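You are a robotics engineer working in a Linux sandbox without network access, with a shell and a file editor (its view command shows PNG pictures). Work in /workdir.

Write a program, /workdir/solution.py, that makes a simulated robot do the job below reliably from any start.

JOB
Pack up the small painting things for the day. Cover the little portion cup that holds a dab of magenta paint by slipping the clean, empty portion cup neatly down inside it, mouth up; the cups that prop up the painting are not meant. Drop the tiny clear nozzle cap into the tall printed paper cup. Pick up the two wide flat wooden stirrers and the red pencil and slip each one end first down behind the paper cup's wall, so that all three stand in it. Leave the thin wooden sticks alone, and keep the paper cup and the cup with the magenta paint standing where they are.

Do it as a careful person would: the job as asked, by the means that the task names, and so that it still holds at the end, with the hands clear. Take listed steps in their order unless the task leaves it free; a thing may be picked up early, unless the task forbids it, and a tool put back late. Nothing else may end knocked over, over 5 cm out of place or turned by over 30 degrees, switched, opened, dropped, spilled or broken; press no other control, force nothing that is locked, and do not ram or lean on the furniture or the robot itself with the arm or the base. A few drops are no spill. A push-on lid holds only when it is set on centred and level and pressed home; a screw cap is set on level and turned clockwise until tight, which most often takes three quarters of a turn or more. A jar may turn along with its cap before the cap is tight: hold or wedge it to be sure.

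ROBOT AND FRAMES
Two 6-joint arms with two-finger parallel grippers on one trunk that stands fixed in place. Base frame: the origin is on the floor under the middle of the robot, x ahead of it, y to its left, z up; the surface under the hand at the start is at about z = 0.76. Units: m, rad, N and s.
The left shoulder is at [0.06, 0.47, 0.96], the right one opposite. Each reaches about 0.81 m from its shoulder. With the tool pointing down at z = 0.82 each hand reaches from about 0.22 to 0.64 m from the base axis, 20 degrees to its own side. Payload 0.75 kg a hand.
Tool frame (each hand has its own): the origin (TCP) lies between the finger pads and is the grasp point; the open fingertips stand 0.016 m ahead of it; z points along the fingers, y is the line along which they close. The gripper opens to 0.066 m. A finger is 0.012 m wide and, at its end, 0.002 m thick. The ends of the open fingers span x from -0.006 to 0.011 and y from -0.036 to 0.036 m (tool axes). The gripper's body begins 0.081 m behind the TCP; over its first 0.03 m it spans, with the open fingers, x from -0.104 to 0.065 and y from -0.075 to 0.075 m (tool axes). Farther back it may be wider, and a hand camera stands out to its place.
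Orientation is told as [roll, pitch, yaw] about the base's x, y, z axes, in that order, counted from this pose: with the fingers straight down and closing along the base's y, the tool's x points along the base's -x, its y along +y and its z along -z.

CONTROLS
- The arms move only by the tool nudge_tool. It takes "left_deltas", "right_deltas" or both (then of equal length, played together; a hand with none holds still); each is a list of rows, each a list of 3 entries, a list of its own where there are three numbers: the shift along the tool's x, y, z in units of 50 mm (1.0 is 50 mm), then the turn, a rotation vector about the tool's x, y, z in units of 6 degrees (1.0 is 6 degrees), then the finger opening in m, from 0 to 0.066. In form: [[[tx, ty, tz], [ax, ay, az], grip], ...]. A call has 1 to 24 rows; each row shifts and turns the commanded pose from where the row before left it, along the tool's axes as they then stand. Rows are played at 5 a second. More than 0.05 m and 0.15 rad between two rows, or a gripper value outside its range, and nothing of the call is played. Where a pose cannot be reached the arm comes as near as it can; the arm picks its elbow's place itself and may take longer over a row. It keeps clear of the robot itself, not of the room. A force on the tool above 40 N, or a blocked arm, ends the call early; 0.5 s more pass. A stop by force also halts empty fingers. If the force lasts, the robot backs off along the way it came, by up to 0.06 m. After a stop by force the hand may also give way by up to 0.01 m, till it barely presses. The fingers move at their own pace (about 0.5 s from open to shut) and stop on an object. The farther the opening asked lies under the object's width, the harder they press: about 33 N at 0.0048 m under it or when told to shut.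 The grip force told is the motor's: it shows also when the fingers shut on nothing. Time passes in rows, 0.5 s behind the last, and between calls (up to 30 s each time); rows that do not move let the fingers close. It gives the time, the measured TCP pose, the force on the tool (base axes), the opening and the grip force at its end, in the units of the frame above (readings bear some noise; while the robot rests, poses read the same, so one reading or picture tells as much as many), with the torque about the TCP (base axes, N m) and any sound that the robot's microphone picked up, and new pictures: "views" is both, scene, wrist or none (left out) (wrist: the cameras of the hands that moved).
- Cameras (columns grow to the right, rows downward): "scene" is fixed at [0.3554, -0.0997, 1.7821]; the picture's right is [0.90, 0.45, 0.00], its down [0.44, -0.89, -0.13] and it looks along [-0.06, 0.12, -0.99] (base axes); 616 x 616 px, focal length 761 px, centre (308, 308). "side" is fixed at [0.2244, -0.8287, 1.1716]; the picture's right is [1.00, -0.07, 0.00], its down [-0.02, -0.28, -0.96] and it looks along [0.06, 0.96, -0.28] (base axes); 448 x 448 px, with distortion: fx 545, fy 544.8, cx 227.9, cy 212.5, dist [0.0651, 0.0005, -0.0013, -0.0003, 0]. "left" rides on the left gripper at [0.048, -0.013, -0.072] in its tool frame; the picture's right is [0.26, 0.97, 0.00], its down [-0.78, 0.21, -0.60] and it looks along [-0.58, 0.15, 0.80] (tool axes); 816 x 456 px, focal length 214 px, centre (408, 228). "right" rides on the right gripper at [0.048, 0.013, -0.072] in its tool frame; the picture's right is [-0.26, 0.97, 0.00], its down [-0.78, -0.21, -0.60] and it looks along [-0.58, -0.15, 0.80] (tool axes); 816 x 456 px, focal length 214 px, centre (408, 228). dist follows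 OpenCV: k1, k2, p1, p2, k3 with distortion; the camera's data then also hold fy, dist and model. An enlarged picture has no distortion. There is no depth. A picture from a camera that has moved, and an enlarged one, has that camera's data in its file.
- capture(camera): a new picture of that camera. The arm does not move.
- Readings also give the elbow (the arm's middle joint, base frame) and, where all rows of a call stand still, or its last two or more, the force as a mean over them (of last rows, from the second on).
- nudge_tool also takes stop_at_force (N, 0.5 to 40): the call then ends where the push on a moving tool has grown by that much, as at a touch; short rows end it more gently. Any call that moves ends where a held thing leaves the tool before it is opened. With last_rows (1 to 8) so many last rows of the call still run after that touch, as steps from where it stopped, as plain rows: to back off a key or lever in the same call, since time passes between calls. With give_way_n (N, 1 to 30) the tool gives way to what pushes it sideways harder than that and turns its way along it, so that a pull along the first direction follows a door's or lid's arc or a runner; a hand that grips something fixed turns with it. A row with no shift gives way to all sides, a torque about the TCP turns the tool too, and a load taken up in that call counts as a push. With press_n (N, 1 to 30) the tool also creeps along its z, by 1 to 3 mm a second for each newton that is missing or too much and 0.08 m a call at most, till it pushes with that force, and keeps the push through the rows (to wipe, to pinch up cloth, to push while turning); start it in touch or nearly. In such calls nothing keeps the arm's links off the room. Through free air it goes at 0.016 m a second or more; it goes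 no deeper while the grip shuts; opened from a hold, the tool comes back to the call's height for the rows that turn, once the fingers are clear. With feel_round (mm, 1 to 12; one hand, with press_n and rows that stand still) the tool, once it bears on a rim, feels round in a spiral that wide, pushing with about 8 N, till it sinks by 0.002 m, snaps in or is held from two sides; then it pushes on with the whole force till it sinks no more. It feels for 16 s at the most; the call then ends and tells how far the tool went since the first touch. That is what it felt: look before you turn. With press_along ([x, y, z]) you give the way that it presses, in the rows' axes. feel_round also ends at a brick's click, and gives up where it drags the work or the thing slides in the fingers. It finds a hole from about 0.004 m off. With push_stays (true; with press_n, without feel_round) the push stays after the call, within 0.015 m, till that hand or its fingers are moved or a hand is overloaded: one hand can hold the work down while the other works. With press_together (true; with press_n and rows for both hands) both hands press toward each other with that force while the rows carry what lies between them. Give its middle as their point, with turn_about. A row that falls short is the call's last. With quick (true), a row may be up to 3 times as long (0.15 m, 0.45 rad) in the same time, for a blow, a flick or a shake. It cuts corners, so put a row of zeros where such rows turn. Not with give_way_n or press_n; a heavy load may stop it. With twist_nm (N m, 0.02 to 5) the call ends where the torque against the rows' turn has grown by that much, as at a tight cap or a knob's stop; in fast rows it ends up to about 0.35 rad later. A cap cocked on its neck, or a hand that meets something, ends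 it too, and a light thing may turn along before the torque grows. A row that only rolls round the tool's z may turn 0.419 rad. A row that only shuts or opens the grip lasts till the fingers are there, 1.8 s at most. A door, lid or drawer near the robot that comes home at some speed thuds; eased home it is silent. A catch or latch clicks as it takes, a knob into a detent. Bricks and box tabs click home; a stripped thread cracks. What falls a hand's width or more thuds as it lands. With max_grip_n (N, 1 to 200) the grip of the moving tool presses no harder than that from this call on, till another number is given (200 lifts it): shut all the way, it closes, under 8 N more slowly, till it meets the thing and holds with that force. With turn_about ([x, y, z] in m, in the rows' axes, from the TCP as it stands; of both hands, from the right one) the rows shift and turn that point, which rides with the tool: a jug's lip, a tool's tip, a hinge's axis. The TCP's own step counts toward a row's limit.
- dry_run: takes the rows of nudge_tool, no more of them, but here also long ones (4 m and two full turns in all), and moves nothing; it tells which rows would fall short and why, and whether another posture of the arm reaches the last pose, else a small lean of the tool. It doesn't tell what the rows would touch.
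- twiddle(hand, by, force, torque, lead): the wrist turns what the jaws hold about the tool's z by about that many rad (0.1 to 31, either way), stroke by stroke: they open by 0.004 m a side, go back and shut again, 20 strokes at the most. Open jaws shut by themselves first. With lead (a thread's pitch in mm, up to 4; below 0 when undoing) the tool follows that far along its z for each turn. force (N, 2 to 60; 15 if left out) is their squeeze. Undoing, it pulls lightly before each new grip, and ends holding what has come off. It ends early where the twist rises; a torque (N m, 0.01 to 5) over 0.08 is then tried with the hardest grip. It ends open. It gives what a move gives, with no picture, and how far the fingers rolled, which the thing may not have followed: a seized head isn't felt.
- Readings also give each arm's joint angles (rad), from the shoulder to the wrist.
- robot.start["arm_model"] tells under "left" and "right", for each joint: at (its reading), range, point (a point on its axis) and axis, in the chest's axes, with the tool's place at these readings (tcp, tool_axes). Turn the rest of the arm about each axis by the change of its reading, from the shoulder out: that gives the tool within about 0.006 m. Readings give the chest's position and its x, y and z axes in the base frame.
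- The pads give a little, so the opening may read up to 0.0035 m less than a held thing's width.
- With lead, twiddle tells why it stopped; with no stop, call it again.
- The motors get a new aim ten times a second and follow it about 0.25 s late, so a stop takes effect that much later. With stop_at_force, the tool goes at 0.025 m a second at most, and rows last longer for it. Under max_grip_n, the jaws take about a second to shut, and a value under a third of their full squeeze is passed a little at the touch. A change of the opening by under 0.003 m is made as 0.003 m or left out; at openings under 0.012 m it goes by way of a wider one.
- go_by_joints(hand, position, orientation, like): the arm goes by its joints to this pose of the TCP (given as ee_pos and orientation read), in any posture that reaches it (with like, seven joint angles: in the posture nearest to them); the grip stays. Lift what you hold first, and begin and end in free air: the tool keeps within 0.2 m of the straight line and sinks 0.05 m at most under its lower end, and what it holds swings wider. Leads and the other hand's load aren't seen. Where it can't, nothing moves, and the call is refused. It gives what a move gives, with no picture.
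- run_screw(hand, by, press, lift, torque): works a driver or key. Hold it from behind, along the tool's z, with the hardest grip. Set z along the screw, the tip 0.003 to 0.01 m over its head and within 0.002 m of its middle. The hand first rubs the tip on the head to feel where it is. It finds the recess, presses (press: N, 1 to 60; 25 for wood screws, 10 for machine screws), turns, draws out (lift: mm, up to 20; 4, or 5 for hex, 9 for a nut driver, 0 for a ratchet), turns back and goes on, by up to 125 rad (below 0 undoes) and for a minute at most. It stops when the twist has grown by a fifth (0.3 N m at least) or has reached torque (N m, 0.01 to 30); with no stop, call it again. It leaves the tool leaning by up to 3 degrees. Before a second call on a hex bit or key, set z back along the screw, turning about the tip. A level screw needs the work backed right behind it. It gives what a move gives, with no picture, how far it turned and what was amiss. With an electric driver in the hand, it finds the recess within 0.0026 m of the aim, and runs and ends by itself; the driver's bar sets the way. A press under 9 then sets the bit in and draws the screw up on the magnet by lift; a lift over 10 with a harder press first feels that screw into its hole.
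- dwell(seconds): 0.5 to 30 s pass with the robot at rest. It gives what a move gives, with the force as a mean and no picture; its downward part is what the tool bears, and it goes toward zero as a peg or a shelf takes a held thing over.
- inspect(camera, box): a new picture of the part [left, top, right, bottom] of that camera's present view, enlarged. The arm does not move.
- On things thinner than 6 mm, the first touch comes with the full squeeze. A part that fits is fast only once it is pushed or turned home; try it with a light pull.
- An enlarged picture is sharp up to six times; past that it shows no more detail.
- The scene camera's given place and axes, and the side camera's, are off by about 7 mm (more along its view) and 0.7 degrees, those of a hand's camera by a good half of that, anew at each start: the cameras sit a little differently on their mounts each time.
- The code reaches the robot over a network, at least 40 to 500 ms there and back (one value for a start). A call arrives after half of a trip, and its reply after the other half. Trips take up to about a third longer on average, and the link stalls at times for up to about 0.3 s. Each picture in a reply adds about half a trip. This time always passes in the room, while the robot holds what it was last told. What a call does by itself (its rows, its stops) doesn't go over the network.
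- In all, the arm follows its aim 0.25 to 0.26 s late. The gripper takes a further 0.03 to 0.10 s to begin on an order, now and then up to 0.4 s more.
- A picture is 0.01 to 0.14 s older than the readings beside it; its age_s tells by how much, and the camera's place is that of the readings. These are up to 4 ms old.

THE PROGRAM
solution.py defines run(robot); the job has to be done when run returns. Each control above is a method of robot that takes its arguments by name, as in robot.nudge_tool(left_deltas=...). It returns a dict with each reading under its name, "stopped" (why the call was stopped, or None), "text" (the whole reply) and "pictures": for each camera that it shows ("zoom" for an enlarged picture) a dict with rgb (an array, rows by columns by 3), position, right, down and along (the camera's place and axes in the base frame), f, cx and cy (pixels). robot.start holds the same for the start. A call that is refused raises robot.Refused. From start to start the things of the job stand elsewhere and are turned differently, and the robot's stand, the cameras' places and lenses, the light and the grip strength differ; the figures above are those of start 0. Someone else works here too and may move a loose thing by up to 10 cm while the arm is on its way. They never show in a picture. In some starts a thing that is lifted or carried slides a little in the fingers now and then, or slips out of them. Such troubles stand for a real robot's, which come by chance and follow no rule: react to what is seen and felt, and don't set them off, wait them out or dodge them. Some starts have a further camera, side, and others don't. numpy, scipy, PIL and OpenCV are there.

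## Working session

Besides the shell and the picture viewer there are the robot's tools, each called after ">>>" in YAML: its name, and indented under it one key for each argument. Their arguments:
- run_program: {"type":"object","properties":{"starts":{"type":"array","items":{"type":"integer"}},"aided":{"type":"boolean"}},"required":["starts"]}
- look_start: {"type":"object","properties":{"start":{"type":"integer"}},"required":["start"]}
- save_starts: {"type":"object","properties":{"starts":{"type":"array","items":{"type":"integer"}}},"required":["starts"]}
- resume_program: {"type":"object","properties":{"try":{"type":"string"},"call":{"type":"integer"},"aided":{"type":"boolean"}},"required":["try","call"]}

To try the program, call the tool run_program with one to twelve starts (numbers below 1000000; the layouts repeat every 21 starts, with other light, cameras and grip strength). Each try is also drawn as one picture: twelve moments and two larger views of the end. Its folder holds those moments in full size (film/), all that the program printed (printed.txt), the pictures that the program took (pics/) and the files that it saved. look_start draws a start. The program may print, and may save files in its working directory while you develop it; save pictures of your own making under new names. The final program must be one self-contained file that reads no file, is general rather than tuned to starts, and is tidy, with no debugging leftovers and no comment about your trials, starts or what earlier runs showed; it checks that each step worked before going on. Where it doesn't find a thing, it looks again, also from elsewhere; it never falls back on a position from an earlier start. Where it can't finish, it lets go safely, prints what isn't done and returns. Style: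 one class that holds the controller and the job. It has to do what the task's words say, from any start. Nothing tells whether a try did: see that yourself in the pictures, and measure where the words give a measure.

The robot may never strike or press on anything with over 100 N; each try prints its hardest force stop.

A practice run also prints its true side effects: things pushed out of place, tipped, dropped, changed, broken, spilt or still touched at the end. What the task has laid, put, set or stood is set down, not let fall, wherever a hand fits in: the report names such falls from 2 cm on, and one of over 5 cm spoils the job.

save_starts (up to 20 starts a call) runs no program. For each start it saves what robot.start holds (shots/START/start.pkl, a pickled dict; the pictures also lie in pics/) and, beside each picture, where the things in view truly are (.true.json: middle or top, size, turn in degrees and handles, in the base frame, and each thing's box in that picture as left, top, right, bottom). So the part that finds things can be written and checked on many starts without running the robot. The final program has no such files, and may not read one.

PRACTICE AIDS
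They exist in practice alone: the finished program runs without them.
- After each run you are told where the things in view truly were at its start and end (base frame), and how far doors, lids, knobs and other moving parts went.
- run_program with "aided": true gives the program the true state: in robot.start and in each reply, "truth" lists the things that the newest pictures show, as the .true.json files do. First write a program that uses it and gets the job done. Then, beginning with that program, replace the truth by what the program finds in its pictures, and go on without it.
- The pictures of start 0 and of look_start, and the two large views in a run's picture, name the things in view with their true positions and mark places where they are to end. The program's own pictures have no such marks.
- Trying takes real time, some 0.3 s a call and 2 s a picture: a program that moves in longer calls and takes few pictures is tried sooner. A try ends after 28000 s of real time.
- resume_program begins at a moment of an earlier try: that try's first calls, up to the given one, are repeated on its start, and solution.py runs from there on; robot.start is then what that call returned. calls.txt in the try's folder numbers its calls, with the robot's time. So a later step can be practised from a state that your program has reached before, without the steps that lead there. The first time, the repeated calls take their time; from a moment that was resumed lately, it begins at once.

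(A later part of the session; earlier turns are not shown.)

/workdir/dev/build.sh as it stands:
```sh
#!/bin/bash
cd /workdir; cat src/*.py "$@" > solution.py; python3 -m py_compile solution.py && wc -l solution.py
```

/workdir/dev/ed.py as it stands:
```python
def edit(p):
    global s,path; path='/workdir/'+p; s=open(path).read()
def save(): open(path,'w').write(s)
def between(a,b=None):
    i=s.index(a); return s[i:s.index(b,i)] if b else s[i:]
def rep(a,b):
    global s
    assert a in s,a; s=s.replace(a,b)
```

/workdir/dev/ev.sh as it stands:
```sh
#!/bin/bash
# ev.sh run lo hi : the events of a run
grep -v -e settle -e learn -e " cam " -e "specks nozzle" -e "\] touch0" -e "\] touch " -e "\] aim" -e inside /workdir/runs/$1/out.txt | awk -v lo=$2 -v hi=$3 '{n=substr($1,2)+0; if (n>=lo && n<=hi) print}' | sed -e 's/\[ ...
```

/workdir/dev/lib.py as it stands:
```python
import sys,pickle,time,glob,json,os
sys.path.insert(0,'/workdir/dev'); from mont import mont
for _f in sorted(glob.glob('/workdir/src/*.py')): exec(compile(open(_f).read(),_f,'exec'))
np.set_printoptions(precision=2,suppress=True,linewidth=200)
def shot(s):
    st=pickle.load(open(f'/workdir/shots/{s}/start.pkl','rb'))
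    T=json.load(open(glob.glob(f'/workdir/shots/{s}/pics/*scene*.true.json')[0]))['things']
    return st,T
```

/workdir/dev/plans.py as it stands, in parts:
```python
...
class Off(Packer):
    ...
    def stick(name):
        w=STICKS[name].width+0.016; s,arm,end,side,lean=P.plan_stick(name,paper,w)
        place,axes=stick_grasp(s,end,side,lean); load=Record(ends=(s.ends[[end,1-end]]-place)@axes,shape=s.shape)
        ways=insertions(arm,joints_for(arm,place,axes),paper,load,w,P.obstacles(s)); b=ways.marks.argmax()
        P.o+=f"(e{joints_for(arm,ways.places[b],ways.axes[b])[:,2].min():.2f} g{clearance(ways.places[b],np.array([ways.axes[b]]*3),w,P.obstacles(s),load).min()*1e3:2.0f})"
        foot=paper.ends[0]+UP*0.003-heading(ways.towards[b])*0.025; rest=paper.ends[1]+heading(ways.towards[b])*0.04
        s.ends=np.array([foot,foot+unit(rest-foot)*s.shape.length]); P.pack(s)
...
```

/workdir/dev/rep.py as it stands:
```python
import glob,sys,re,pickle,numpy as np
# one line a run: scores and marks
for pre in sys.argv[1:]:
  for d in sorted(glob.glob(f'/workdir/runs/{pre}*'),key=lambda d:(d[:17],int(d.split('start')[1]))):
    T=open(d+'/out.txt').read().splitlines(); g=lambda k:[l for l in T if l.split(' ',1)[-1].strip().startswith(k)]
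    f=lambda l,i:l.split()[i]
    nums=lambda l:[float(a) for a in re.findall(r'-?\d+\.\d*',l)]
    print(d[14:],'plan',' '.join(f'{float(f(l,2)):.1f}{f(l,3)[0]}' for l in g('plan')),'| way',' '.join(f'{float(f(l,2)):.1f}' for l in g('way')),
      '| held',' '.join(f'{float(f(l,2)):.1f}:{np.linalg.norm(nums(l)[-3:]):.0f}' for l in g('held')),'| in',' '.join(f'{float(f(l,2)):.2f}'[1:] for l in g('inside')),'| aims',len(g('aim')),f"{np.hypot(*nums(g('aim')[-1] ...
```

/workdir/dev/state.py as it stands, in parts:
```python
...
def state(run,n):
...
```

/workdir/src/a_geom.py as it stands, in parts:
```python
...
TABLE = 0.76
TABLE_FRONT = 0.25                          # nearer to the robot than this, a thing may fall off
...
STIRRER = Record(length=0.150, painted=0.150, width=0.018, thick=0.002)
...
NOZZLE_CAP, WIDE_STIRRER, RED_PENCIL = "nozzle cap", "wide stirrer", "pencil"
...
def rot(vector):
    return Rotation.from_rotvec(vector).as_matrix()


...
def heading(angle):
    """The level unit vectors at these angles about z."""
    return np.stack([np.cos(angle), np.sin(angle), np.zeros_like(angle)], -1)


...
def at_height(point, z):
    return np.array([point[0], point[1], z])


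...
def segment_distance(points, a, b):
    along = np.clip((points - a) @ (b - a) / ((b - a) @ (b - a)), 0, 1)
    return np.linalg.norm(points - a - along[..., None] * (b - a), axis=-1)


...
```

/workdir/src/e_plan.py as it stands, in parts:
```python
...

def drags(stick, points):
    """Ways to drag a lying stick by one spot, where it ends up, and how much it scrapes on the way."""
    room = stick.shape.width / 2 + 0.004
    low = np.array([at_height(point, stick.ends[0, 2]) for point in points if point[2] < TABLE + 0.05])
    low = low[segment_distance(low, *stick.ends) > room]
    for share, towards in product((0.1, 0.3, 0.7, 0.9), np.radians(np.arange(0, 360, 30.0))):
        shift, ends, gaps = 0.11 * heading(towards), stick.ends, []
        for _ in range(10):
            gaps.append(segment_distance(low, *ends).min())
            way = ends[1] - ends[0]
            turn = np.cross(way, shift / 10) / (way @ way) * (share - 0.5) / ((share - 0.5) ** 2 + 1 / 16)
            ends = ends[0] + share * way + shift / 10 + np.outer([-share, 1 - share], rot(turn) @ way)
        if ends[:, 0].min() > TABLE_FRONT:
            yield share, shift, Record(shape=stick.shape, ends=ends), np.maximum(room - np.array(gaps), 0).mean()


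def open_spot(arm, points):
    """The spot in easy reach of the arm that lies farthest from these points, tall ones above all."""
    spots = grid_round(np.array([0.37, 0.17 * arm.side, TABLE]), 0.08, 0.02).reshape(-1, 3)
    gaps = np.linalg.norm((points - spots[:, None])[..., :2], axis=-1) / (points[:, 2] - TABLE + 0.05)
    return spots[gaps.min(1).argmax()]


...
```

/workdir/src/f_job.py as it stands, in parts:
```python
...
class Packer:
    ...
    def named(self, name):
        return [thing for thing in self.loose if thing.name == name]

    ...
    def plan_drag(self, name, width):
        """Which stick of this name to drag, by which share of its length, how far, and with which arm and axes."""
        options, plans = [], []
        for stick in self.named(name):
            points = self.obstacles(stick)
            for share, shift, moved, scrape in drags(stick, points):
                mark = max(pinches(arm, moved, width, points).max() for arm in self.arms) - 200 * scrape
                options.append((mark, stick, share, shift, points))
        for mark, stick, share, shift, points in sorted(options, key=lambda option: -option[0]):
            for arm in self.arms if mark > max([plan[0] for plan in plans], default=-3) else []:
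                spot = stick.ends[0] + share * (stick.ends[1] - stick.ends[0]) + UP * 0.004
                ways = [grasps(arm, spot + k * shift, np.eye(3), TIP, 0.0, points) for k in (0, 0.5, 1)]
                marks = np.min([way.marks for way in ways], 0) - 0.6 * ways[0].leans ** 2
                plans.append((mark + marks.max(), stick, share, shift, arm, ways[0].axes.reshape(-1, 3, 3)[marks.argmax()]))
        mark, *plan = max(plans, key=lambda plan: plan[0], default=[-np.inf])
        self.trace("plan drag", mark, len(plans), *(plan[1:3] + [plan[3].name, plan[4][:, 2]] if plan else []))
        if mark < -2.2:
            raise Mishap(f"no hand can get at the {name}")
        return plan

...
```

View /workdir/runs/025_start0/film.png

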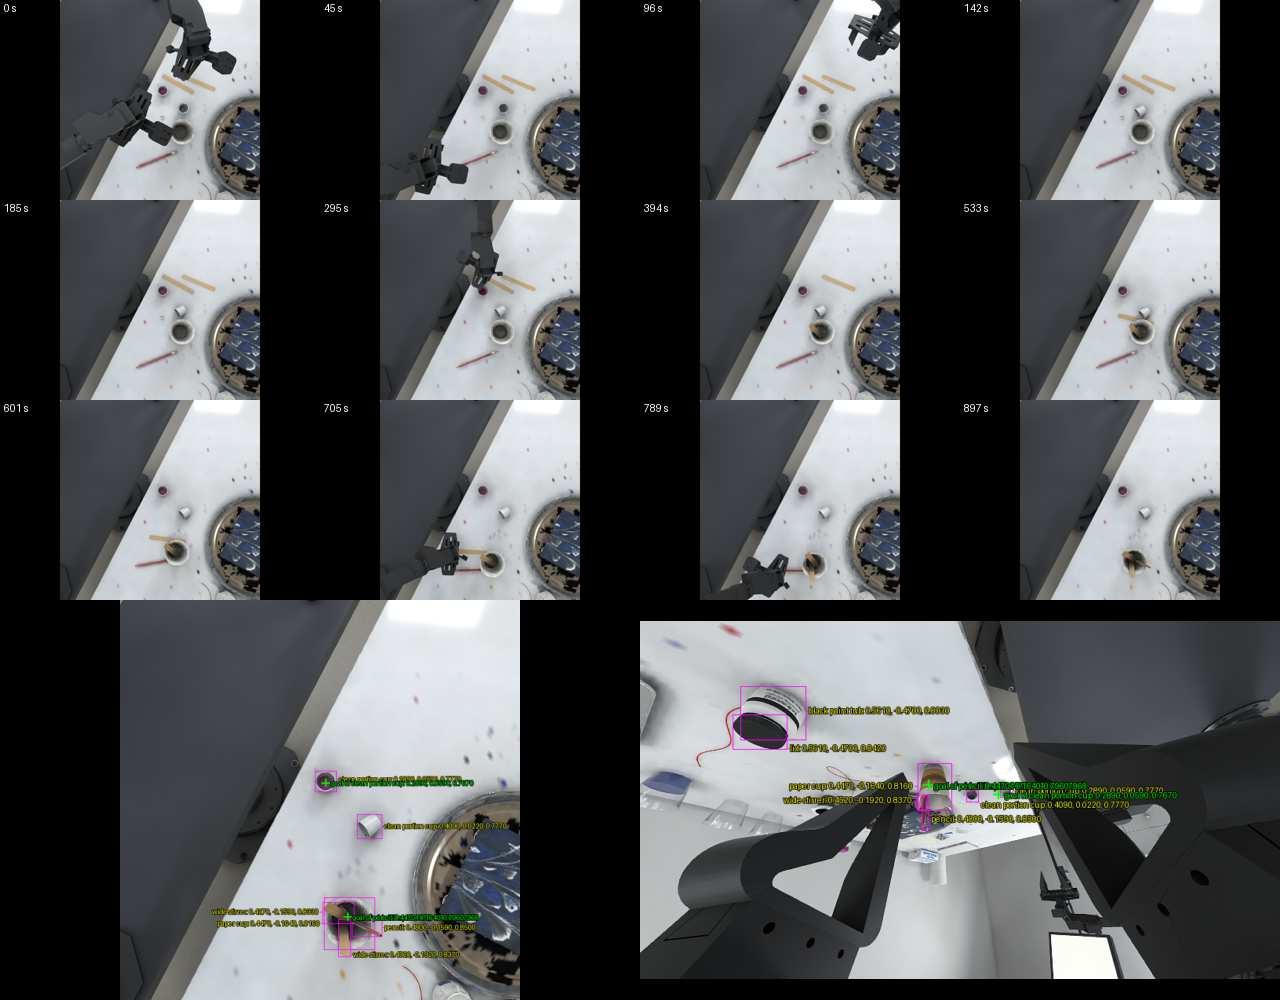

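```bash
cd /workdir; cat dev/state.py; cat dev/ed.py; grep -n "TABLE_FRONT" src/*.py; dev/ev.sh 025_start7 0 500 | grep -v find_again | cut -c1-160 | grep -e drag -e MISHAP -e survey -e STOP
```

```text
exec(open('/workdir/dev/lib.py').read())
SH={PAINT_CUP:PORTION,CLEAN_CUP:PORTION,PAPER_CUP:PAPER,NOZZLE_CAP:CAP,**STICKS}
def state(run,n):
    L=pickle.load(open(f'/workdir/runs/{run}/log.pkl','rb'))
    P=Packer(Record(start=L[0][4])); S=[e for e in L if e[0]=='survey']; e=next((e for e in S if e[1]>=n),S[-1])
    P.overhead=Record(**e[3]); P.fixed=fixed_obstacles(P.overhead)
    for name,x in e[4]['things']:
        t=Record(name=name,shape=SH[name],ends=x); (P.packed if name in STICKS and not is_flat(t) else P.loose).append(t)
    for a in P.arms: a.q=inverse(a.shoulder,*P.own_pose(a,*PARKED))
    P.trace=lambda *a: print('  ',*a)
    return P
def edit(p):
    global s,path; path='/workdir/'+p; s=open(path).read()
def save(): open(path,'w').write(s)
def between(a,b=None):
    i=s.index(a); return s[i:s.index(b,i)] if b else s[i:]
def rep(a,b):
    global s
    assert a in s,a; s=s.replace(a,b)
src/a_geom.py:20:TABLE_FRONT = 0.25                          # nearer to the robot than this, a thing may fall off
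src/e_plan.py:163:        if ends[:, 0].min() > TABLE_FRONT:
[4] survey 26 er cup[474 9] paint[348 92] an cup[447 109] tirrer[388 172] tirrer[448 221] pencil[ 468 -131] le cap[329 -61] | packed 5.1
[40] survey 26 er cup[473 4] paint[348 87] an cup[447 105] tirrer[448 216] tirrer[388 167] pencil[ 467 -136] le cap[329 -66] | packed 5.0
[52] MISHAP fumbled
[60] survey 25 er cup[473 3] paint[348 87] tirrer[448 216] tirrer[388 167] pencil[ 467 -137] an cup[500 59] le cap[329 -66] | packed 9.2
[85] survey 24 er cup[474 3] paint[349 87] tirrer[389 166] tirrer[450 216] pencil[ 468 -137] an cup[332 242] le cap[330 -66] | packed 8.6
[105] survey 23 er cup[474 3] paint[349 87] an cup[326 252] tirrer[389 166] tirrer[450 216] pencil[ 468 -137] le cap[330 -66] | packed 5.1
[142] survey 24 er cup[474 3] tirrer[450 216] tirrer[389 167] pencil[ 468 -137] le cap[330 -66] | packed cup int 5.2
[169] survey 26 er cup[473 2] tirrer[389 166] tirrer[449 216] pencil[ 467 -137] | packed cup int cap 5.5
[169] FUMBLE drag
[169] plan drag -0.0 2 0.1 [0.11 0. 0. ] left [ 0. 0. -1.]
[184] dragged left [437.24 161.58 778.1 ] w 0.0 F [-15.3 8.4 10. ] 24.1
[194] survey 25 er cup[473 3] tirrer[502 162] tirrer[449 216] pencil[ 467 -137] | packed cup int cap 6.3
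[214] MISHAP fumbled
[224] survey 24 er cup[473 3] tirrer[520 110] tirrer[449 216] pencil[ 467 -137] | packed cup int cap 6.2
[246] MISHAP fumbled
[256] survey 23 er cup[473 2] tirrer[526 132] tirrer[449 216] pencil[ 467 -137] | packed cup int cap 6.8
[273] MISHAP fumbled
[282] survey 22 er cup[473 2] tirrer[526 131] tirrer[474 199] pencil[ 467 -137] | packed cup int cap 6.5
[320] survey 22 er cup[473 2] tirrer[527 132] pencil[ 467 -137] | packed cup int cap rer 6.3
[363] survey 22 er cup[473 2] pencil[ 467 -137] | packed cup int cap rer rer 6.6
[363] FUMBLE drag
[363] plan drag -0.0 2 0.1 [-0.05 0.1 0. ] right [ 0. 0. -1.]
[380] dragged right [ 401.01 -112.31 775.72] w 0.0 F [ -8.1 -19.9 10.1] 0.1
[390] survey 20 er cup[474 2] pencil[ 459 -109] | packed cup int cap rer rer 6.4
[428] survey 19 er cup[473 1] | packed cup int cap rer rer cil 6.2
```

```bash
cd /workdir; cat > dev/e1.py <<'EOF'
exec(open('/workdir/dev/ed.py').read())
edit('src/e_plan.py')
rep(between('def drags(', 'def open_spot'), '''def drags(stick, points):
    """Ways to drag a lying stick by one spot, where it ends up, and how hard it scrapes on the way."""
    room = stick.shape.width / 2 + 0.004
    low = np.array([at_height(point, stick.ends[0, 2]) for point in points if point[2] < TABLE + 0.05])
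    low = low[segment_distance(low, *stick.ends) > room]
    for share, towards in product((0.1, 0.3, 0.7, 0.9), np.radians(np.arange(0, 360, 20.0))):
        step, ends, scrape = 0.01 * heading(towards), stick.ends, 0.0
        for count in range(1, 12):
            way = ends[1] - ends[0]
            turn = np.cross(way, step) / (way @ way) * (share - 0.5) / ((share - 0.5) ** 2 + 1 / 16)
            ends = ends[0] + share * way + step + np.outer([-share, 1 - share], rot(turn) @ way)
            scrape = max(scrape, 1 - segment_distance(low, *ends).min() / room)
            if count in (5, 8, 11) and scrape < 0.6 and ends[:, 0].min() > TABLE_FRONT:
                yield share, count * step, Record(shape=stick.shape, ends=ends), scrape


''')
save()
edit('src/f_job.py')
rep("for arm in self.arms) - 200 * scrape", "for arm in self.arms) - scrape")
save()
EOF
python3 dev/e1.py; dev/build.sh; cat > dev/t37.py <<'EOF'
exec(open('/workdir/dev/state.py').read())
import time
for run,n in [('025_start0',233),('025_start0',260),('025_start0',106),('025_start7',169)]:
    P=state(run,n); t=time.time()
    for s in P.named(WIDE_STIRRER): print(np.round(s.ends*1000))
    try: P.plan_drag(WIDE_STIRRER, STIRRER.width+0.016)
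    except Mishap as m: print(m)
    print(time.time()-t)
EOF
python3 dev/t37.py; cat dev/lib.py | head -20
```

```text
1854 solution.py
[[319. -36. 761.]
 [465.  -2. 761.]]
   plan drag -0.550243336726914 20 0.1 [-0.05 -0.02  0.  ] right [ 0.22  0.13 -0.97]
7.691850662231445
[[ 328. -130.  761.]
 [ 470.  -82.  761.]]
   plan drag -0.17531263412294523 38 0.1 [-0.05 -0.02  0.  ] right [ 0.17 -0.3  -0.94]
12.263526916503906
[[410. 115. 761.]
 [260. 121. 761.]]
[[334. 156. 761.]
 [484. 166. 761.]]
   plan drag -0.0 2 0.1 [0.05 0.   0.  ] left [ 0.  0. -1.]
1.9170565605163574
[[314. 167. 761.]
 [464. 166. 761.]]
[[374. 216. 761.]
 [524. 215. 761.]]
   plan drag -0.0 2 0.1 [0.05 0.   0.  ] left [ 0.  0. -1.]
2.426889419555664
import sys,pickle,time,glob,json,os
sys.path.insert(0,'/workdir/dev'); from mont import mont
for _f in sorted(glob.glob('/workdir/src/*.py')): exec(compile(open(_f).read(),_f,'exec'))
np.set_printoptions(precision=2,suppress=True,linewidth=200)
def shot(s):
    st=pickle.load(open(f'/workdir/shots/{s}/start.pkl','rb'))
    T=json.load(open(glob.glob(f'/workdir/shots/{s}/pics/*scene*.true.json')[0]))['things']
    return st,T
```

```bash
cd /workdir; cp -r src dev/src_ctx6; dev/build.sh dev/hooks.py; rm -rf runs/00[0-9]_*/pics runs/01[0-6]_*/pics 2>/dev/null; du -sh runs
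```

```text
1909 solution.py
13G	runs
```

>>> run_program:
  starts: [39,40,41,42,43,44,45,46,47,48,49,50]

```text
start 39: the program ran to its end; ended at 427 s after 222 calls; force stops 0; side effects: none; picture: runs/026_start39/film.png
truly, at the start (base frame, m): clean portion cup middle [0.389, 0.052, 0.777], turned -97.0 degrees; clean portion cup middle [0.307, 0.059, 0.777], turned 31.0 degrees; nozzle cap middle [0.344, -0.156, 0.775], turned 163.0 degrees; paper cup middle [0.42, -0.06, 0.816], turned -90.0 degrees; wide stirrer middle [0.388, 0.166, 0.761], turned -169.0 degrees; wide stirrer middle [0.34, 0.12, 0.761], turned 0.0 degrees; pencil middle [0.4, -0.19, 0.764], turned -90.0 degrees; small riser cup middle [0.629, 0.103, 0.78], turned -90.0 degrees; small riser cup middle [0.626, -0.045, 0.78], turned -90.0 degrees; lid middle [0.55, -0.45, 0.842], turned -90.0 degrees; stir stick middle [0.691, -0.22, 0.824], turned -99.0 degrees
truly, at the end (base frame, m): clean portion cup middle [0.307, 0.059, 0.799], turned -98.0 degrees; clean portion cup middle [0.307, 0.059, 0.777], turned 31.0 degrees; nozzle cap middle [0.435, -0.055, 0.78], turned 168.0 degrees; paper cup middle [0.42, -0.06, 0.816], turned -90.0 degrees; wide stirrer middle [0.417, -0.088, 0.837], turned -128.0 degrees; wide stirrer middle [0.39, -0.053, 0.838], turned 159.0 degrees; pencil middle [0.416, -0.029, 0.849], turned 102.0 degrees; lid middle [0.55, -0.45, 0.842], turned -90.0 degrees; black paint tub middle [0.55, -0.45, 0.803], turned -90.0 degrees

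start 40: the program ran to its end; ended at 493 s after 228 calls; force stops 0; side effects: none; picture: runs/026_start40/film.png
truly, at the start (base frame, m): clean portion cup middle [0.414, 0.041, 0.777], turned -9.0 degrees; clean portion cup middle [0.313, 0.06, 0.777], turned 44.0 degrees; nozzle cap middle [0.369, -0.178, 0.775], turned -160.0 degrees; paper cup middle [0.42, -0.06, 0.816], turned -90.0 degrees; wide stirrer middle [0.411, 0.168, 0.761], turned -16.0 degrees; wide stirrer middle [0.34, 0.12, 0.761], turned 0.0 degrees; pencil middle [0.4, -0.19, 0.764], turned -90.0 degrees; small riser cup middle [0.626, -0.045, 0.78], turned -90.0 degrees; stir stick middle [0.691, -0.22, 0.824], turned -99.0 degrees; small riser cup middle [0.629, 0.103, 0.78], turned -90.0 degrees; black paint tub middle [0.55, -0.45, 0.803], turned -90.0 degrees
truly, at the end (base frame, m): clean portion cup middle [0.313, 0.06, 0.799], turned -10.0 degrees; clean portion cup middle [0.313, 0.06, 0.777], turned 44.0 degrees; nozzle cap middle [0.439, -0.053, 0.78], turned -146.0 degrees; paper cup middle [0.42, -0.06, 0.816], turned -90.0 degrees; wide stirrer middle [0.423, -0.086, 0.839], turned -98.0 degrees; wide stirrer middle [0.424, -0.038, 0.838], turned 81.0 degrees; pencil middle [0.389, -0.069, 0.849], turned -168.0 degrees; lid middle [0.55, -0.45, 0.842], turned -90.0 degrees; black paint tub middle [0.55, -0.45, 0.803], turned -90.0 degrees

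start 41: the program ran to its end; ended at 451 s after 246 calls; force stops 0; side effects: none; picture: runs/026_start41/film.png
truly, at the start (base frame, m): clean portion cup middle [0.5, 0.05, 0.777], turned -90.0 degrees; clean portion cup middle [0.422, 0.049, 0.777], turned 34.0 degrees; nozzle cap middle [0.369, -0.001, 0.775], turned 116.0 degrees; paper cup middle [0.52, -0.06, 0.816], turned -90.0 degrees; wide stirrer middle [0.508, 0.163, 0.761], turned 174.0 degrees; wide stirrer middle [0.455, 0.125, 0.761], turned 174.0 degrees; pencil middle [0.508, -0.184, 0.764], turned 9.0 degrees
truly, at the end (base frame, m): clean portion cup middle [0.42, 0.048, 0.799], turned -90.0 degrees; clean portion cup middle [0.42, 0.048, 0.777], turned 35.0 degrees; nozzle cap middle [0.539, -0.054, 0.78], turned 124.0 degrees; paper cup middle [0.52, -0.06, 0.816], turned -90.0 degrees; wide stirrer middle [0.495, -0.061, 0.839], turned 170.0 degrees; wide stirrer middle [0.523, -0.029, 0.838], turned 95.0 degrees; pencil middle [0.536, -0.09, 0.85], turned 122.0 degrees; lid middle [0.65, -0.45, 0.842], turned -90.0 degrees
Setback: the right arm stopped: stopped in row 9 (right hand): the held thing left the tool; the commanded pose is now the measured one.

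start 42: the program ran to its end; ended at 503 s after 241 calls; force stops 0; side effects: none; picture: runs/026_start42/film.png
truly, at the start (base frame, m): clean portion cup middle [0.395, 0.032, 0.777], turned 85.0 degrees; clean portion cup middle [0.289, 0.059, 0.777], turned -141.0 degrees; nozzle cap middle [0.334, -0.04, 0.775], turned 0.0 degrees; paper cup middle [0.425, -0.057, 0.816], turned 87.0 degrees; wide stirrer middle [0.405, 0.16, 0.761], turned -177.0 degrees; wide stirrer middle [0.332, 0.117, 0.761], turned -3.0 degrees; pencil middle [0.391, -0.196, 0.764], turned -132.0 degrees; small riser cup middle [0.626, -0.045, 0.78], turned -90.0 degrees; lid middle [0.55, -0.45, 0.842], turned -90.0 degrees; stir stick middle [0.691, -0.22, 0.824], turned -99.0 degrees
truly, at the end (base frame, m): clean portion cup middle [0.289, 0.059, 0.799], turned 83.0 degrees; clean portion cup middle [0.289, 0.06, 0.777], turned -141.0 degrees; nozzle cap middle [0.434, -0.056, 0.78], turned 12.0 degrees; paper cup middle [0.425, -0.057, 0.816], turned 87.0 degrees; wide stirrer middle [0.427, -0.089, 0.838], turned -88.0 degrees; wide stirrer middle [0.396, -0.051, 0.838], turned 160.0 degrees; pencil middle [0.399, -0.08, 0.85], turned -137.0 degrees; lid middle [0.55, -0.45, 0.842], turned -90.0 degrees; black paint tub middle [0.55, -0.45, 0.803], turned -90.0 degrees

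start 43: the program ran to its end; ended at 415 s after 216 calls; force stops 0; side effects: none; picture: runs/026_start43/film.png
truly, at the start (base frame, m): clean portion cup middle [0.506, 0.09, 0.777], turned 102.0 degrees; clean portion cup middle [0.401, 0.095, 0.777], turned 145.0 degrees; nozzle cap middle [0.368, -0.089, 0.775], turned 111.0 degrees; paper cup middle [0.506, -0.004, 0.816], turned 7.0 degrees; wide stirrer middle [0.484, 0.214, 0.761], turned 12.0 degrees; wide stirrer middle [0.44, 0.17, 0.761], turned 0.0 degrees; pencil middle [0.498, -0.12, 0.764], turned -154.0 degrees
truly, at the end (base frame, m): clean portion cup middle [0.401, 0.096, 0.799], turned 102.0 degrees; clean portion cup middle [0.401, 0.097, 0.777], turned 145.0 degrees; nozzle cap middle [0.499, -0.01, 0.772], turned -52.0 degrees; paper cup middle [0.506, -0.004, 0.816], turned 6.0 degrees; wide stirrer middle [0.519, 0.025, 0.839], turned -114.0 degrees; wide stirrer middle [0.518, 0.027, 0.839], turned -101.0 degrees; pencil middle [0.522, -0.031, 0.849], turned -57.0 degrees; lid middle [0.65, -0.4, 0.842], turned -90.0 degrees

start 44: the program ran to its end; ended at 495 s after 255 calls; force stops 0; side effects: none; picture: runs/026_start44/film.png
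truly, at the start (base frame, m): clean portion cup middle [0.409, 0.037, 0.777], turned 22.0 degrees; clean portion cup middle [0.288, 0.05, 0.777], turned 72.0 degrees; nozzle cap middle [0.323, -0.015, 0.775], turned -6.0 degrees; paper cup middle [0.42, -0.06, 0.816], turned -90.0 degrees; wide stirrer middle [0.402, 0.176, 0.761], turned 16.0 degrees; wide stirrer middle [0.34, 0.12, 0.761], turned 0.0 degrees; pencil middle [0.378, -0.191, 0.764], turned 179.0 degrees; small riser cup middle [0.629, 0.103, 0.78], turned -90.0 degrees
truly, at the end (base frame, m): clean portion cup middle [0.288, 0.052, 0.799], turned -38.0 degrees; clean portion cup middle [0.289, 0.052, 0.777], turned 73.0 degrees; nozzle cap middle [0.431, -0.056, 0.78], turned -21.0 degrees; paper cup middle [0.418, -0.059, 0.816], turned -94.0 degrees; wide stirrer middle [0.4, -0.084, 0.838], turned 58.0 degrees; wide stirrer middle [0.403, -0.038, 0.838], turned -63.0 degrees; pencil middle [0.388, -0.058, 0.848], turned 2.0 degrees; lid middle [0.55, -0.45, 0.842], turned -90.0 degrees; black paint tub middle [0.55, -0.45, 0.803], turned -90.0 degrees
Setback: the clean cup is not where it was.
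Setback: the left arm stopped: stopped in row 8 (left hand): the held thing left the tool; the commanded pose is now the measured one.

start 45: the program ran to its end; ended at 453 s after 223 calls; force stops 0; side effects: none; picture: runs/026_start45/film.png
truly, at the start (base frame, m): clean portion cup middle [0.5, 0.05, 0.777], turned -90.0 degrees; clean portion cup middle [0.428, 0.055, 0.777], turned 123.0 degrees; nozzle cap middle [0.374, -0.011, 0.775], turned -110.0 degrees; paper cup middle [0.52, -0.06, 0.816], turned -90.0 degrees; wide stirrer middle [0.506, 0.188, 0.761], turned -21.0 degrees; wide stirrer middle [0.433, 0.126, 0.761], turned 170.0 degrees; pencil middle [0.491, -0.172, 0.764], turned -12.0 degrees
truly, at the end (base frame, m): clean portion cup middle [0.428, 0.055, 0.799], turned -90.0 degrees; clean portion cup middle [0.428, 0.055, 0.777], turned 123.0 degrees; nozzle cap middle [0.52, -0.06, 0.772], turned 152.0 degrees; paper cup middle [0.52, -0.06, 0.816], turned -90.0 degrees; wide stirrer middle [0.541, -0.087, 0.839], turned 116.0 degrees; wide stirrer middle [0.488, -0.056, 0.839], turned 152.0 degrees; pencil middle [0.552, -0.053, 0.849], turned -165.0 degrees; lid middle [0.65, -0.45, 0.842], turned -90.0 degrees

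start 46: the program ran to its end; ended at 461 s after 230 calls; force stops 0; side effects: none; picture: runs/026_start46/film.png
truly, at the start (base frame, m): clean portion cup middle [0.432, 0.032, 0.777], turned 34.0 degrees; clean portion cup middle [0.35, 0.04, 0.777], turned -90.0 degrees; nozzle cap middle [0.35, -0.124, 0.775], turned -96.0 degrees; paper cup middle [0.454, -0.079, 0.816], turned 180.0 degrees; wide stirrer middle [0.45, 0.17, 0.761], turned 0.0 degrees; wide stirrer middle [0.394, 0.133, 0.761], turned -11.0 degrees; pencil middle [0.454, -0.168, 0.764], turned 20.0 degrees
truly, at the end (base frame, m): clean portion cup middle [0.349, 0.04, 0.799], turned 28.0 degrees; clean portion cup middle [0.349, 0.04, 0.777], turned -90.0 degrees; nozzle cap middle [0.46, -0.085, 0.772], turned -165.0 degrees; paper cup middle [0.454, -0.079, 0.816], turned 180.0 degrees; wide stirrer middle [0.429, -0.088, 0.839], turned 11.0 degrees; wide stirrer middle [0.444, -0.108, 0.838], turned -87.0 degrees; pencil middle [0.433, -0.054, 0.849], turned -29.0 degrees; lid middle [0.6, -0.45, 0.842], turned -90.0 degrees; black paint tub middle [0.6, -0.45, 0.803], turned -90.0 degrees

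start 47: the program ran to its end; ended at 515 s after 250 calls; force stops 0; side effects: none; picture: runs/026_start47/film.png
truly, at the start (base frame, m): clean portion cup middle [0.419, 0.045, 0.777], turned 53.0 degrees; clean portion cup middle [0.311, 0.052, 0.777], turned 178.0 degrees; nozzle cap middle [0.275, -0.076, 0.775], turned -3.0 degrees; paper cup middle [0.42, -0.06, 0.816], turned -90.0 degrees; wide stirrer middle [0.419, 0.173, 0.761], turned -7.0 degrees; wide stirrer middle [0.34, 0.12, 0.761], turned 0.0 degrees; pencil middle [0.4, -0.19, 0.764], turned -90.0 degrees
truly, at the end (base frame, m): clean portion cup middle [0.311, 0.054, 0.799], turned 53.0 degrees; clean portion cup middle [0.311, 0.054, 0.777], turned 178.0 degrees; nozzle cap middle [0.433, -0.05, 0.78], turned -16.0 degrees; paper cup middle [0.42, -0.06, 0.816], turned -90.0 degrees; wide stirrer middle [0.399, -0.042, 0.839], turned -36.0 degrees; wide stirrer middle [0.446, -0.075, 0.837], turned -1.0 degrees; pencil middle [0.394, -0.08, 0.849], turned -155.0 degrees; lid middle [0.55, -0.45, 0.842], turned -90.0 degrees; black paint tub middle [0.55, -0.45, 0.803], turned -90.0 degrees
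Setback: the fingers missed the wide stirrer.

start 48: the program ran to its end; ended at 520 s after 249 calls; force stops 0; side effects: none; picture: runs/026_start48/film.png
truly, at the start (base frame, m): clean portion cup middle [0.442, -0.007, 0.777], turned -54.0 degrees; clean portion cup middle [0.337, 0.005, 0.777], turned 97.0 degrees; nozzle cap middle [0.295, -0.18, 0.775], turned -62.0 degrees; paper cup middle [0.421, -0.106, 0.816], turned 6.0 degrees; wide stirrer middle [0.43, 0.136, 0.761], turned 177.0 degrees; wide stirrer middle [0.39, 0.07, 0.761], turned 0.0 degrees; pencil middle [0.461, -0.22, 0.764], turned 25.0 degrees
truly, at the end (base frame, m): clean portion cup middle [0.337, 0.008, 0.799], turned -82.0 degrees; clean portion cup middle [0.337, 0.008, 0.777], turned 97.0 degrees; nozzle cap middle [0.438, -0.108, 0.78], turned -72.0 degrees; paper cup middle [0.421, -0.106, 0.816], turned 6.0 degrees; wide stirrer middle [0.422, -0.076, 0.838], turned 90.0 degrees; wide stirrer middle [0.397, -0.095, 0.836], turned -19.0 degrees; pencil middle [0.421, -0.138, 0.849], turned -98.0 degrees; lid middle [0.6, -0.5, 0.842], turned -90.0 degrees; black paint tub middle [0.6, -0.5, 0.803], turned -90.0 degrees
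Setback: the left arm stopped: stopped in row 1 (left hand): the held thing left the tool; the commanded pose is now the measured one.

start 49: the program ran to its end; ended at 452 s after 229 calls; force stops 0; side effects: none; picture: runs/026_start49/film.png
truly, at the start (base frame, m): clean portion cup middle [0.449, 0.108, 0.777], turned -45.0 degrees; clean portion cup middle [0.35, 0.09, 0.777], turned -90.0 degrees; nozzle cap middle [0.332, -0.063, 0.775], turned 32.0 degrees; paper cup middle [0.476, 0.007, 0.816], turned 3.0 degrees; wide stirrer middle [0.45, 0.22, 0.761], turned 0.0 degrees; wide stirrer middle [0.39, 0.17, 0.761], turned 0.0 degrees; pencil middle [0.469, -0.138, 0.764], turned 70.0 degrees
truly, at the end (base frame, m): clean portion cup middle [0.349, 0.09, 0.799], turned -45.0 degrees; clean portion cup middle [0.349, 0.09, 0.777], turned -90.0 degrees; nozzle cap middle [0.487, -0.002, 0.78], turned 46.0 degrees; paper cup middle [0.476, 0.007, 0.816], turned 3.0 degrees; wide stirrer middle [0.487, 0.031, 0.836], turned -87.0 degrees; wide stirrer middle [0.469, 0.032, 0.839], turned 101.0 degrees; pencil middle [0.444, 0.019, 0.85], turned -17.0 degrees; lid middle [0.6, -0.4, 0.842], turned -90.0 degrees; black paint tub middle [0.6, -0.4, 0.803], turned -90.0 degrees
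Setback: the clean cup is not where it was.

start 50: the program ran to its end; ended at 495 s after 225 calls; force stops 0; side effects: none; picture: runs/026_start50/film.png
truly, at the start (base frame, m): clean portion cup middle [0.46, 0.039, 0.777], turned 37.0 degrees; clean portion cup middle [0.333, 0.06, 0.777], turned -8.0 degrees; nozzle cap middle [0.322, -0.161, 0.775], turned 153.0 degrees; paper cup middle [0.47, -0.06, 0.816], turned -90.0 degrees; wide stirrer middle [0.448, 0.19, 0.761], turned 165.0 degrees; wide stirrer middle [0.39, 0.12, 0.761], turned 0.0 degrees; pencil middle [0.45, -0.19, 0.764], turned -90.0 degrees
truly, at the end (base frame, m): clean portion cup middle [0.333, 0.06, 0.799], turned 36.0 degrees; clean portion cup middle [0.333, 0.06, 0.777], turned -8.0 degrees; nozzle cap middle [0.478, -0.048, 0.78], turned 64.0 degrees; paper cup middle [0.47, -0.06, 0.816], turned -90.0 degrees; wide stirrer middle [0.476, -0.09, 0.838], turned 112.0 degrees; wide stirrer middle [0.483, -0.042, 0.834], turned 81.0 degrees; pencil middle [0.442, -0.073, 0.849], turned -161.0 degrees; lid middle [0.6, -0.45, 0.842], turned -90.0 degrees; black paint tub middle [0.6, -0.45, 0.803], turned -90.0 degrees
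```

```bash
cd /workdir; python3 dev/rep.py 026; for s in 41 44 47 48 49; do echo == $s; dev/ev.sh 026_start$s 0 400 | grep -B5 -A3 MISHAP | cut -c1-150; done
```

```text
026_start39 plan -0.0l -0.1r -0.2l -0.6l -0.5r | way -0.2 -0.6 -0.4 | held 0.7:2 0.8:3 0.9:4 | in .42 .41 .39 .35 .37 | aims 3 1.0 |  cup int cap rer rer cil
026_start40 plan -0.0l -0.1r -0.2l -0.2l -0.2r | way -0.2 -0.2 -0.2 | held 0.7:3 0.7:7 0.9:3 | in .38 .30 .33 .35 .35 | aims 3 0.5 |  cup int cap rer rer cil
026_start41 plan -0.1l -0.2r -0.7l -0.8l -0.7r -1.1r | way -0.6 -0.8 -0.6 -0.8 | held 0.7:7 0.9:18 0.9:2 0.9:1 | in .46 .33 .34 .34 .33 .34 | aims 3 0.2 |  cup int cap rer rer cil
026_start42 plan -0.0l -0.2r -0.2l -0.2l -0.9r | way -0.1 -0.2 -0.4 | held 0.9:3 0.8:3 0.9:2 | in .54 .26 .25 .23 .23 | aims 6 1.4 |  cup int cap rer rer cil
026_start43 plan -0.1l -0.4r -0.6l -0.9l -1.0r | way -0.6 -0.9 -0.9 | held 0.9:2 0.9:8 0.6:1 | in .54 .35 .43 .43 .42 | aims 4 0.6 |  cup int cap rer rer cil
026_start44 plan -0.0l -0.5l -0.1r -0.2l -0.3l -0.5l -0.5r | way -0.2 -0.4 -0.4 | held 0.9:2 0.9:6 0.9:2 | in .45 .37 .36 .36 .38 .38 | aims 3 0.5 |  cup int cap rer rer cil
026_start45 plan -0.1l -0.2r -1.0l -1.2l -1.4r | way -0.9 -1.1 -1.4 | held 0.7:3 0.8:3 0.8:3 | in .50 .37 .40 .41 .42 | aims 3 1.0 |  cup int cap rer rer cil
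026_start46 plan -0.0l -0.1r -1.0l -0.8l -1.1r | way -1.0 -0.8 -1.0 | held 1.0:6 1.0:8 0.9:11 | in .49 .39 .40 .41 .43 | aims 4 0.6 |  cup int cap rer rer cil
026_start47 plan -0.0l -0.1r -0.2l -0.3l -0.4l -0.2r | way -0.2 -0.1 -0.4 -0.2 | held 0.6:15 0.6:4 0.8:4 0.9:3 | in .48 .24 .24 .24 .25 .24 | aims 3 0.5 |  cup int cap rer rer cil
026_start48 plan -0.1l -0.1r -0.2l -0.5l -0.8l -0.2r | way -0.2 -0.5 -0.3 -0.2 | held 0.9:6 0.7:17 0.7:1 0.9:3 | in .48 .48 .52 .50 .47 .49 | aims 3 0.4 |  cup int cap rer rer cil
026_start49 plan -0.0l -0.2l -0.3l -0.5l -0.8l -0.9r | way -0.5 -0.7 -0.8 | held 0.8:1 0.9:12 0.9:2 | in .44 .44 .46 .43 .43 | aims 3 0.4 |  cup int cap rer rer cil
026_start50 plan -0.1l -0.1r -0.7l -0.7l -0.9r | way -0.7 -0.7 -0.9 | held 0.7:5 0.6:7 0.6:5 | in .49 .32 .32 .24 .22 | aims 3 0.6 |  cup int cap rer rer cil
== 41
[180] plan -0.736 right 0 1 0.0
[184] find_again pencil 0.655 
[186] find_again pencil 0.578 
[197] taken right [ 446.37 -188.15 776.29] w 6.6 F [9.1 5.2 7.5] 27.8
[200] STOPPED stopped in row 9 (right hand): the held thing left the tool; the commanded pose is now the measured one
[200] MISHAP the right arm stopped: stopped in row 9 (right hand): the held thing left the tool; the commanded pose is now the measured one
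[210] survey 28 er cup[522 -54] pencil[ 489 -180] | packed cup int cap rer rer 7.2
[210] plan -1.078 right 0 -1 0.209
[213] find_again pencil 1.093 
== 44
[4] survey 27 er cup[423 -59] paint[289 52] an cup[411 39] tirrer[404 181] tirrer[341 123] pencil[ 376 -192] le cap[325 -13] | packed 5.3
[40] survey 28 er cup[422 -56] paint[289 52] an cup[410 40] tirrer[401 179] tirrer[340 123] pencil[ 376 -188] le cap[324 -12] | packed 5.4
[40] plan -0.018 left [ 0.03 -0.17 -0.98] [ 0.03 -0.17 -0.98]
[44] find_again clean cup 0.981 
[46] find_again clean cup 0.106 
[46] MISHAP the clean cup is not where it was
[53] survey 27 er cup[422 -56] paint[289 52] an cup[465 21] tirrer[402 179] tirrer[340 123] pencil[ 377 -188] le cap[325 -12] | packed 5.5
[53] plan -0.476 left [ 0.07 -0.42 -0.91] [-0.32 -0.27 -0.91]
[58] find_again clean cup 0.992 
--
[156] plan -0.264 left 1 1 0.209
[160] find_again wide stirrer 0.819 
[162] find_again wide stirrer 0.68 
[168] taken left [404.02 124.43 777.18] w 17.0 F [-6.3 6.3 5.8] 16.1
[171] STOPPED stopped in row 8 (left hand): the held thing left the tool; the commanded pose is now the measured one
[171] MISHAP the left arm stopped: stopped in row 8 (left hand): the held thing left the tool; the commanded pose is now the measured one
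[181] survey 27 er cup[423 -60] tirrer[357 125] pencil[ 378 -188] | packed cup int cap rer 6.5
[181] plan -0.529 left 0 1 0.0
[185] find_again wide stirrer 0.661 
== 47
[135] in left [410.58 -85.38 911.7 ] w 16.9 F [ 0.2 -3.2 5.1] 16.6
[147] survey 27 er cup[420 -60] tirrer[419 173] pencil[ 401 -197] | packed cup int cap rer 7.5
[147] plan -0.33 left 0 1 0.0
[151] find_again wide stirrer 0.64 
[153] find_again wide stirrer 0.565 
[161] MISHAP the fingers missed the wide stirrer
[171] survey 27 er cup[420 -59] tirrer[444 103] pencil[ 400 -196] | packed cup int cap rer 6.6
[171] plan -0.384 left 0 1 0.0
[175] find_again wide stirrer 0.64 
== 48
[133] plan -0.499 left 1 1 0.0
[137] find_again wide stirrer 0.707 
[139] find_again wide stirrer 0.64 
[150] taken left [441. 72.15 775.42] w 17.2 F [-3.1 3.7 6. ] 15.1
[153] STOPPED stopped in row 1 (left hand): the held thing left the tool; the commanded pose is now the measured one
[153] MISHAP the left arm stopped: stopped in row 1 (left hand): the held thing left the tool; the commanded pose is now the measured one
[163] survey 25 er cup[ 416 -103] tirrer[382 72] pencil[ 460 -215] | packed cup int cap rer 6.7
[163] plan -0.818 left 1 1 0.209
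[167] find_again wide stirrer 0.893 
== 49
[4] survey 24 er cup[477 13] an cup[450 114] paint[350 96] tirrer[451 228] tirrer[390 177] pencil[ 472 -129] le cap[331 -58] | packed 6.1
[40] survey 22 er cup[474 3] an cup[448 104] paint[349 86] tirrer[389 166] tirrer[450 216] pencil[ 468 -139] le cap[329 -67] | packed 5.4
[40] plan -0.018 left [-0.06 -0.16 -0.98] [-0.06 -0.16 -0.98]
[44] find_again clean cup 0.99 
[46] find_again clean cup 0.017 
[46] MISHAP the clean cup is not where it was
[53] survey 21 er cup[474 4] an cup[407 36] paint[350 87] tirrer[450 216] tirrer[390 167] pencil[ 468 -138] le cap[329 -66] | packed 5.5
[53] plan -0.191 left [ 0.24 -0.09 -0.97] [ 0.24 -0.09 -0.97]
[58] find_again clean cup 0.99 
```

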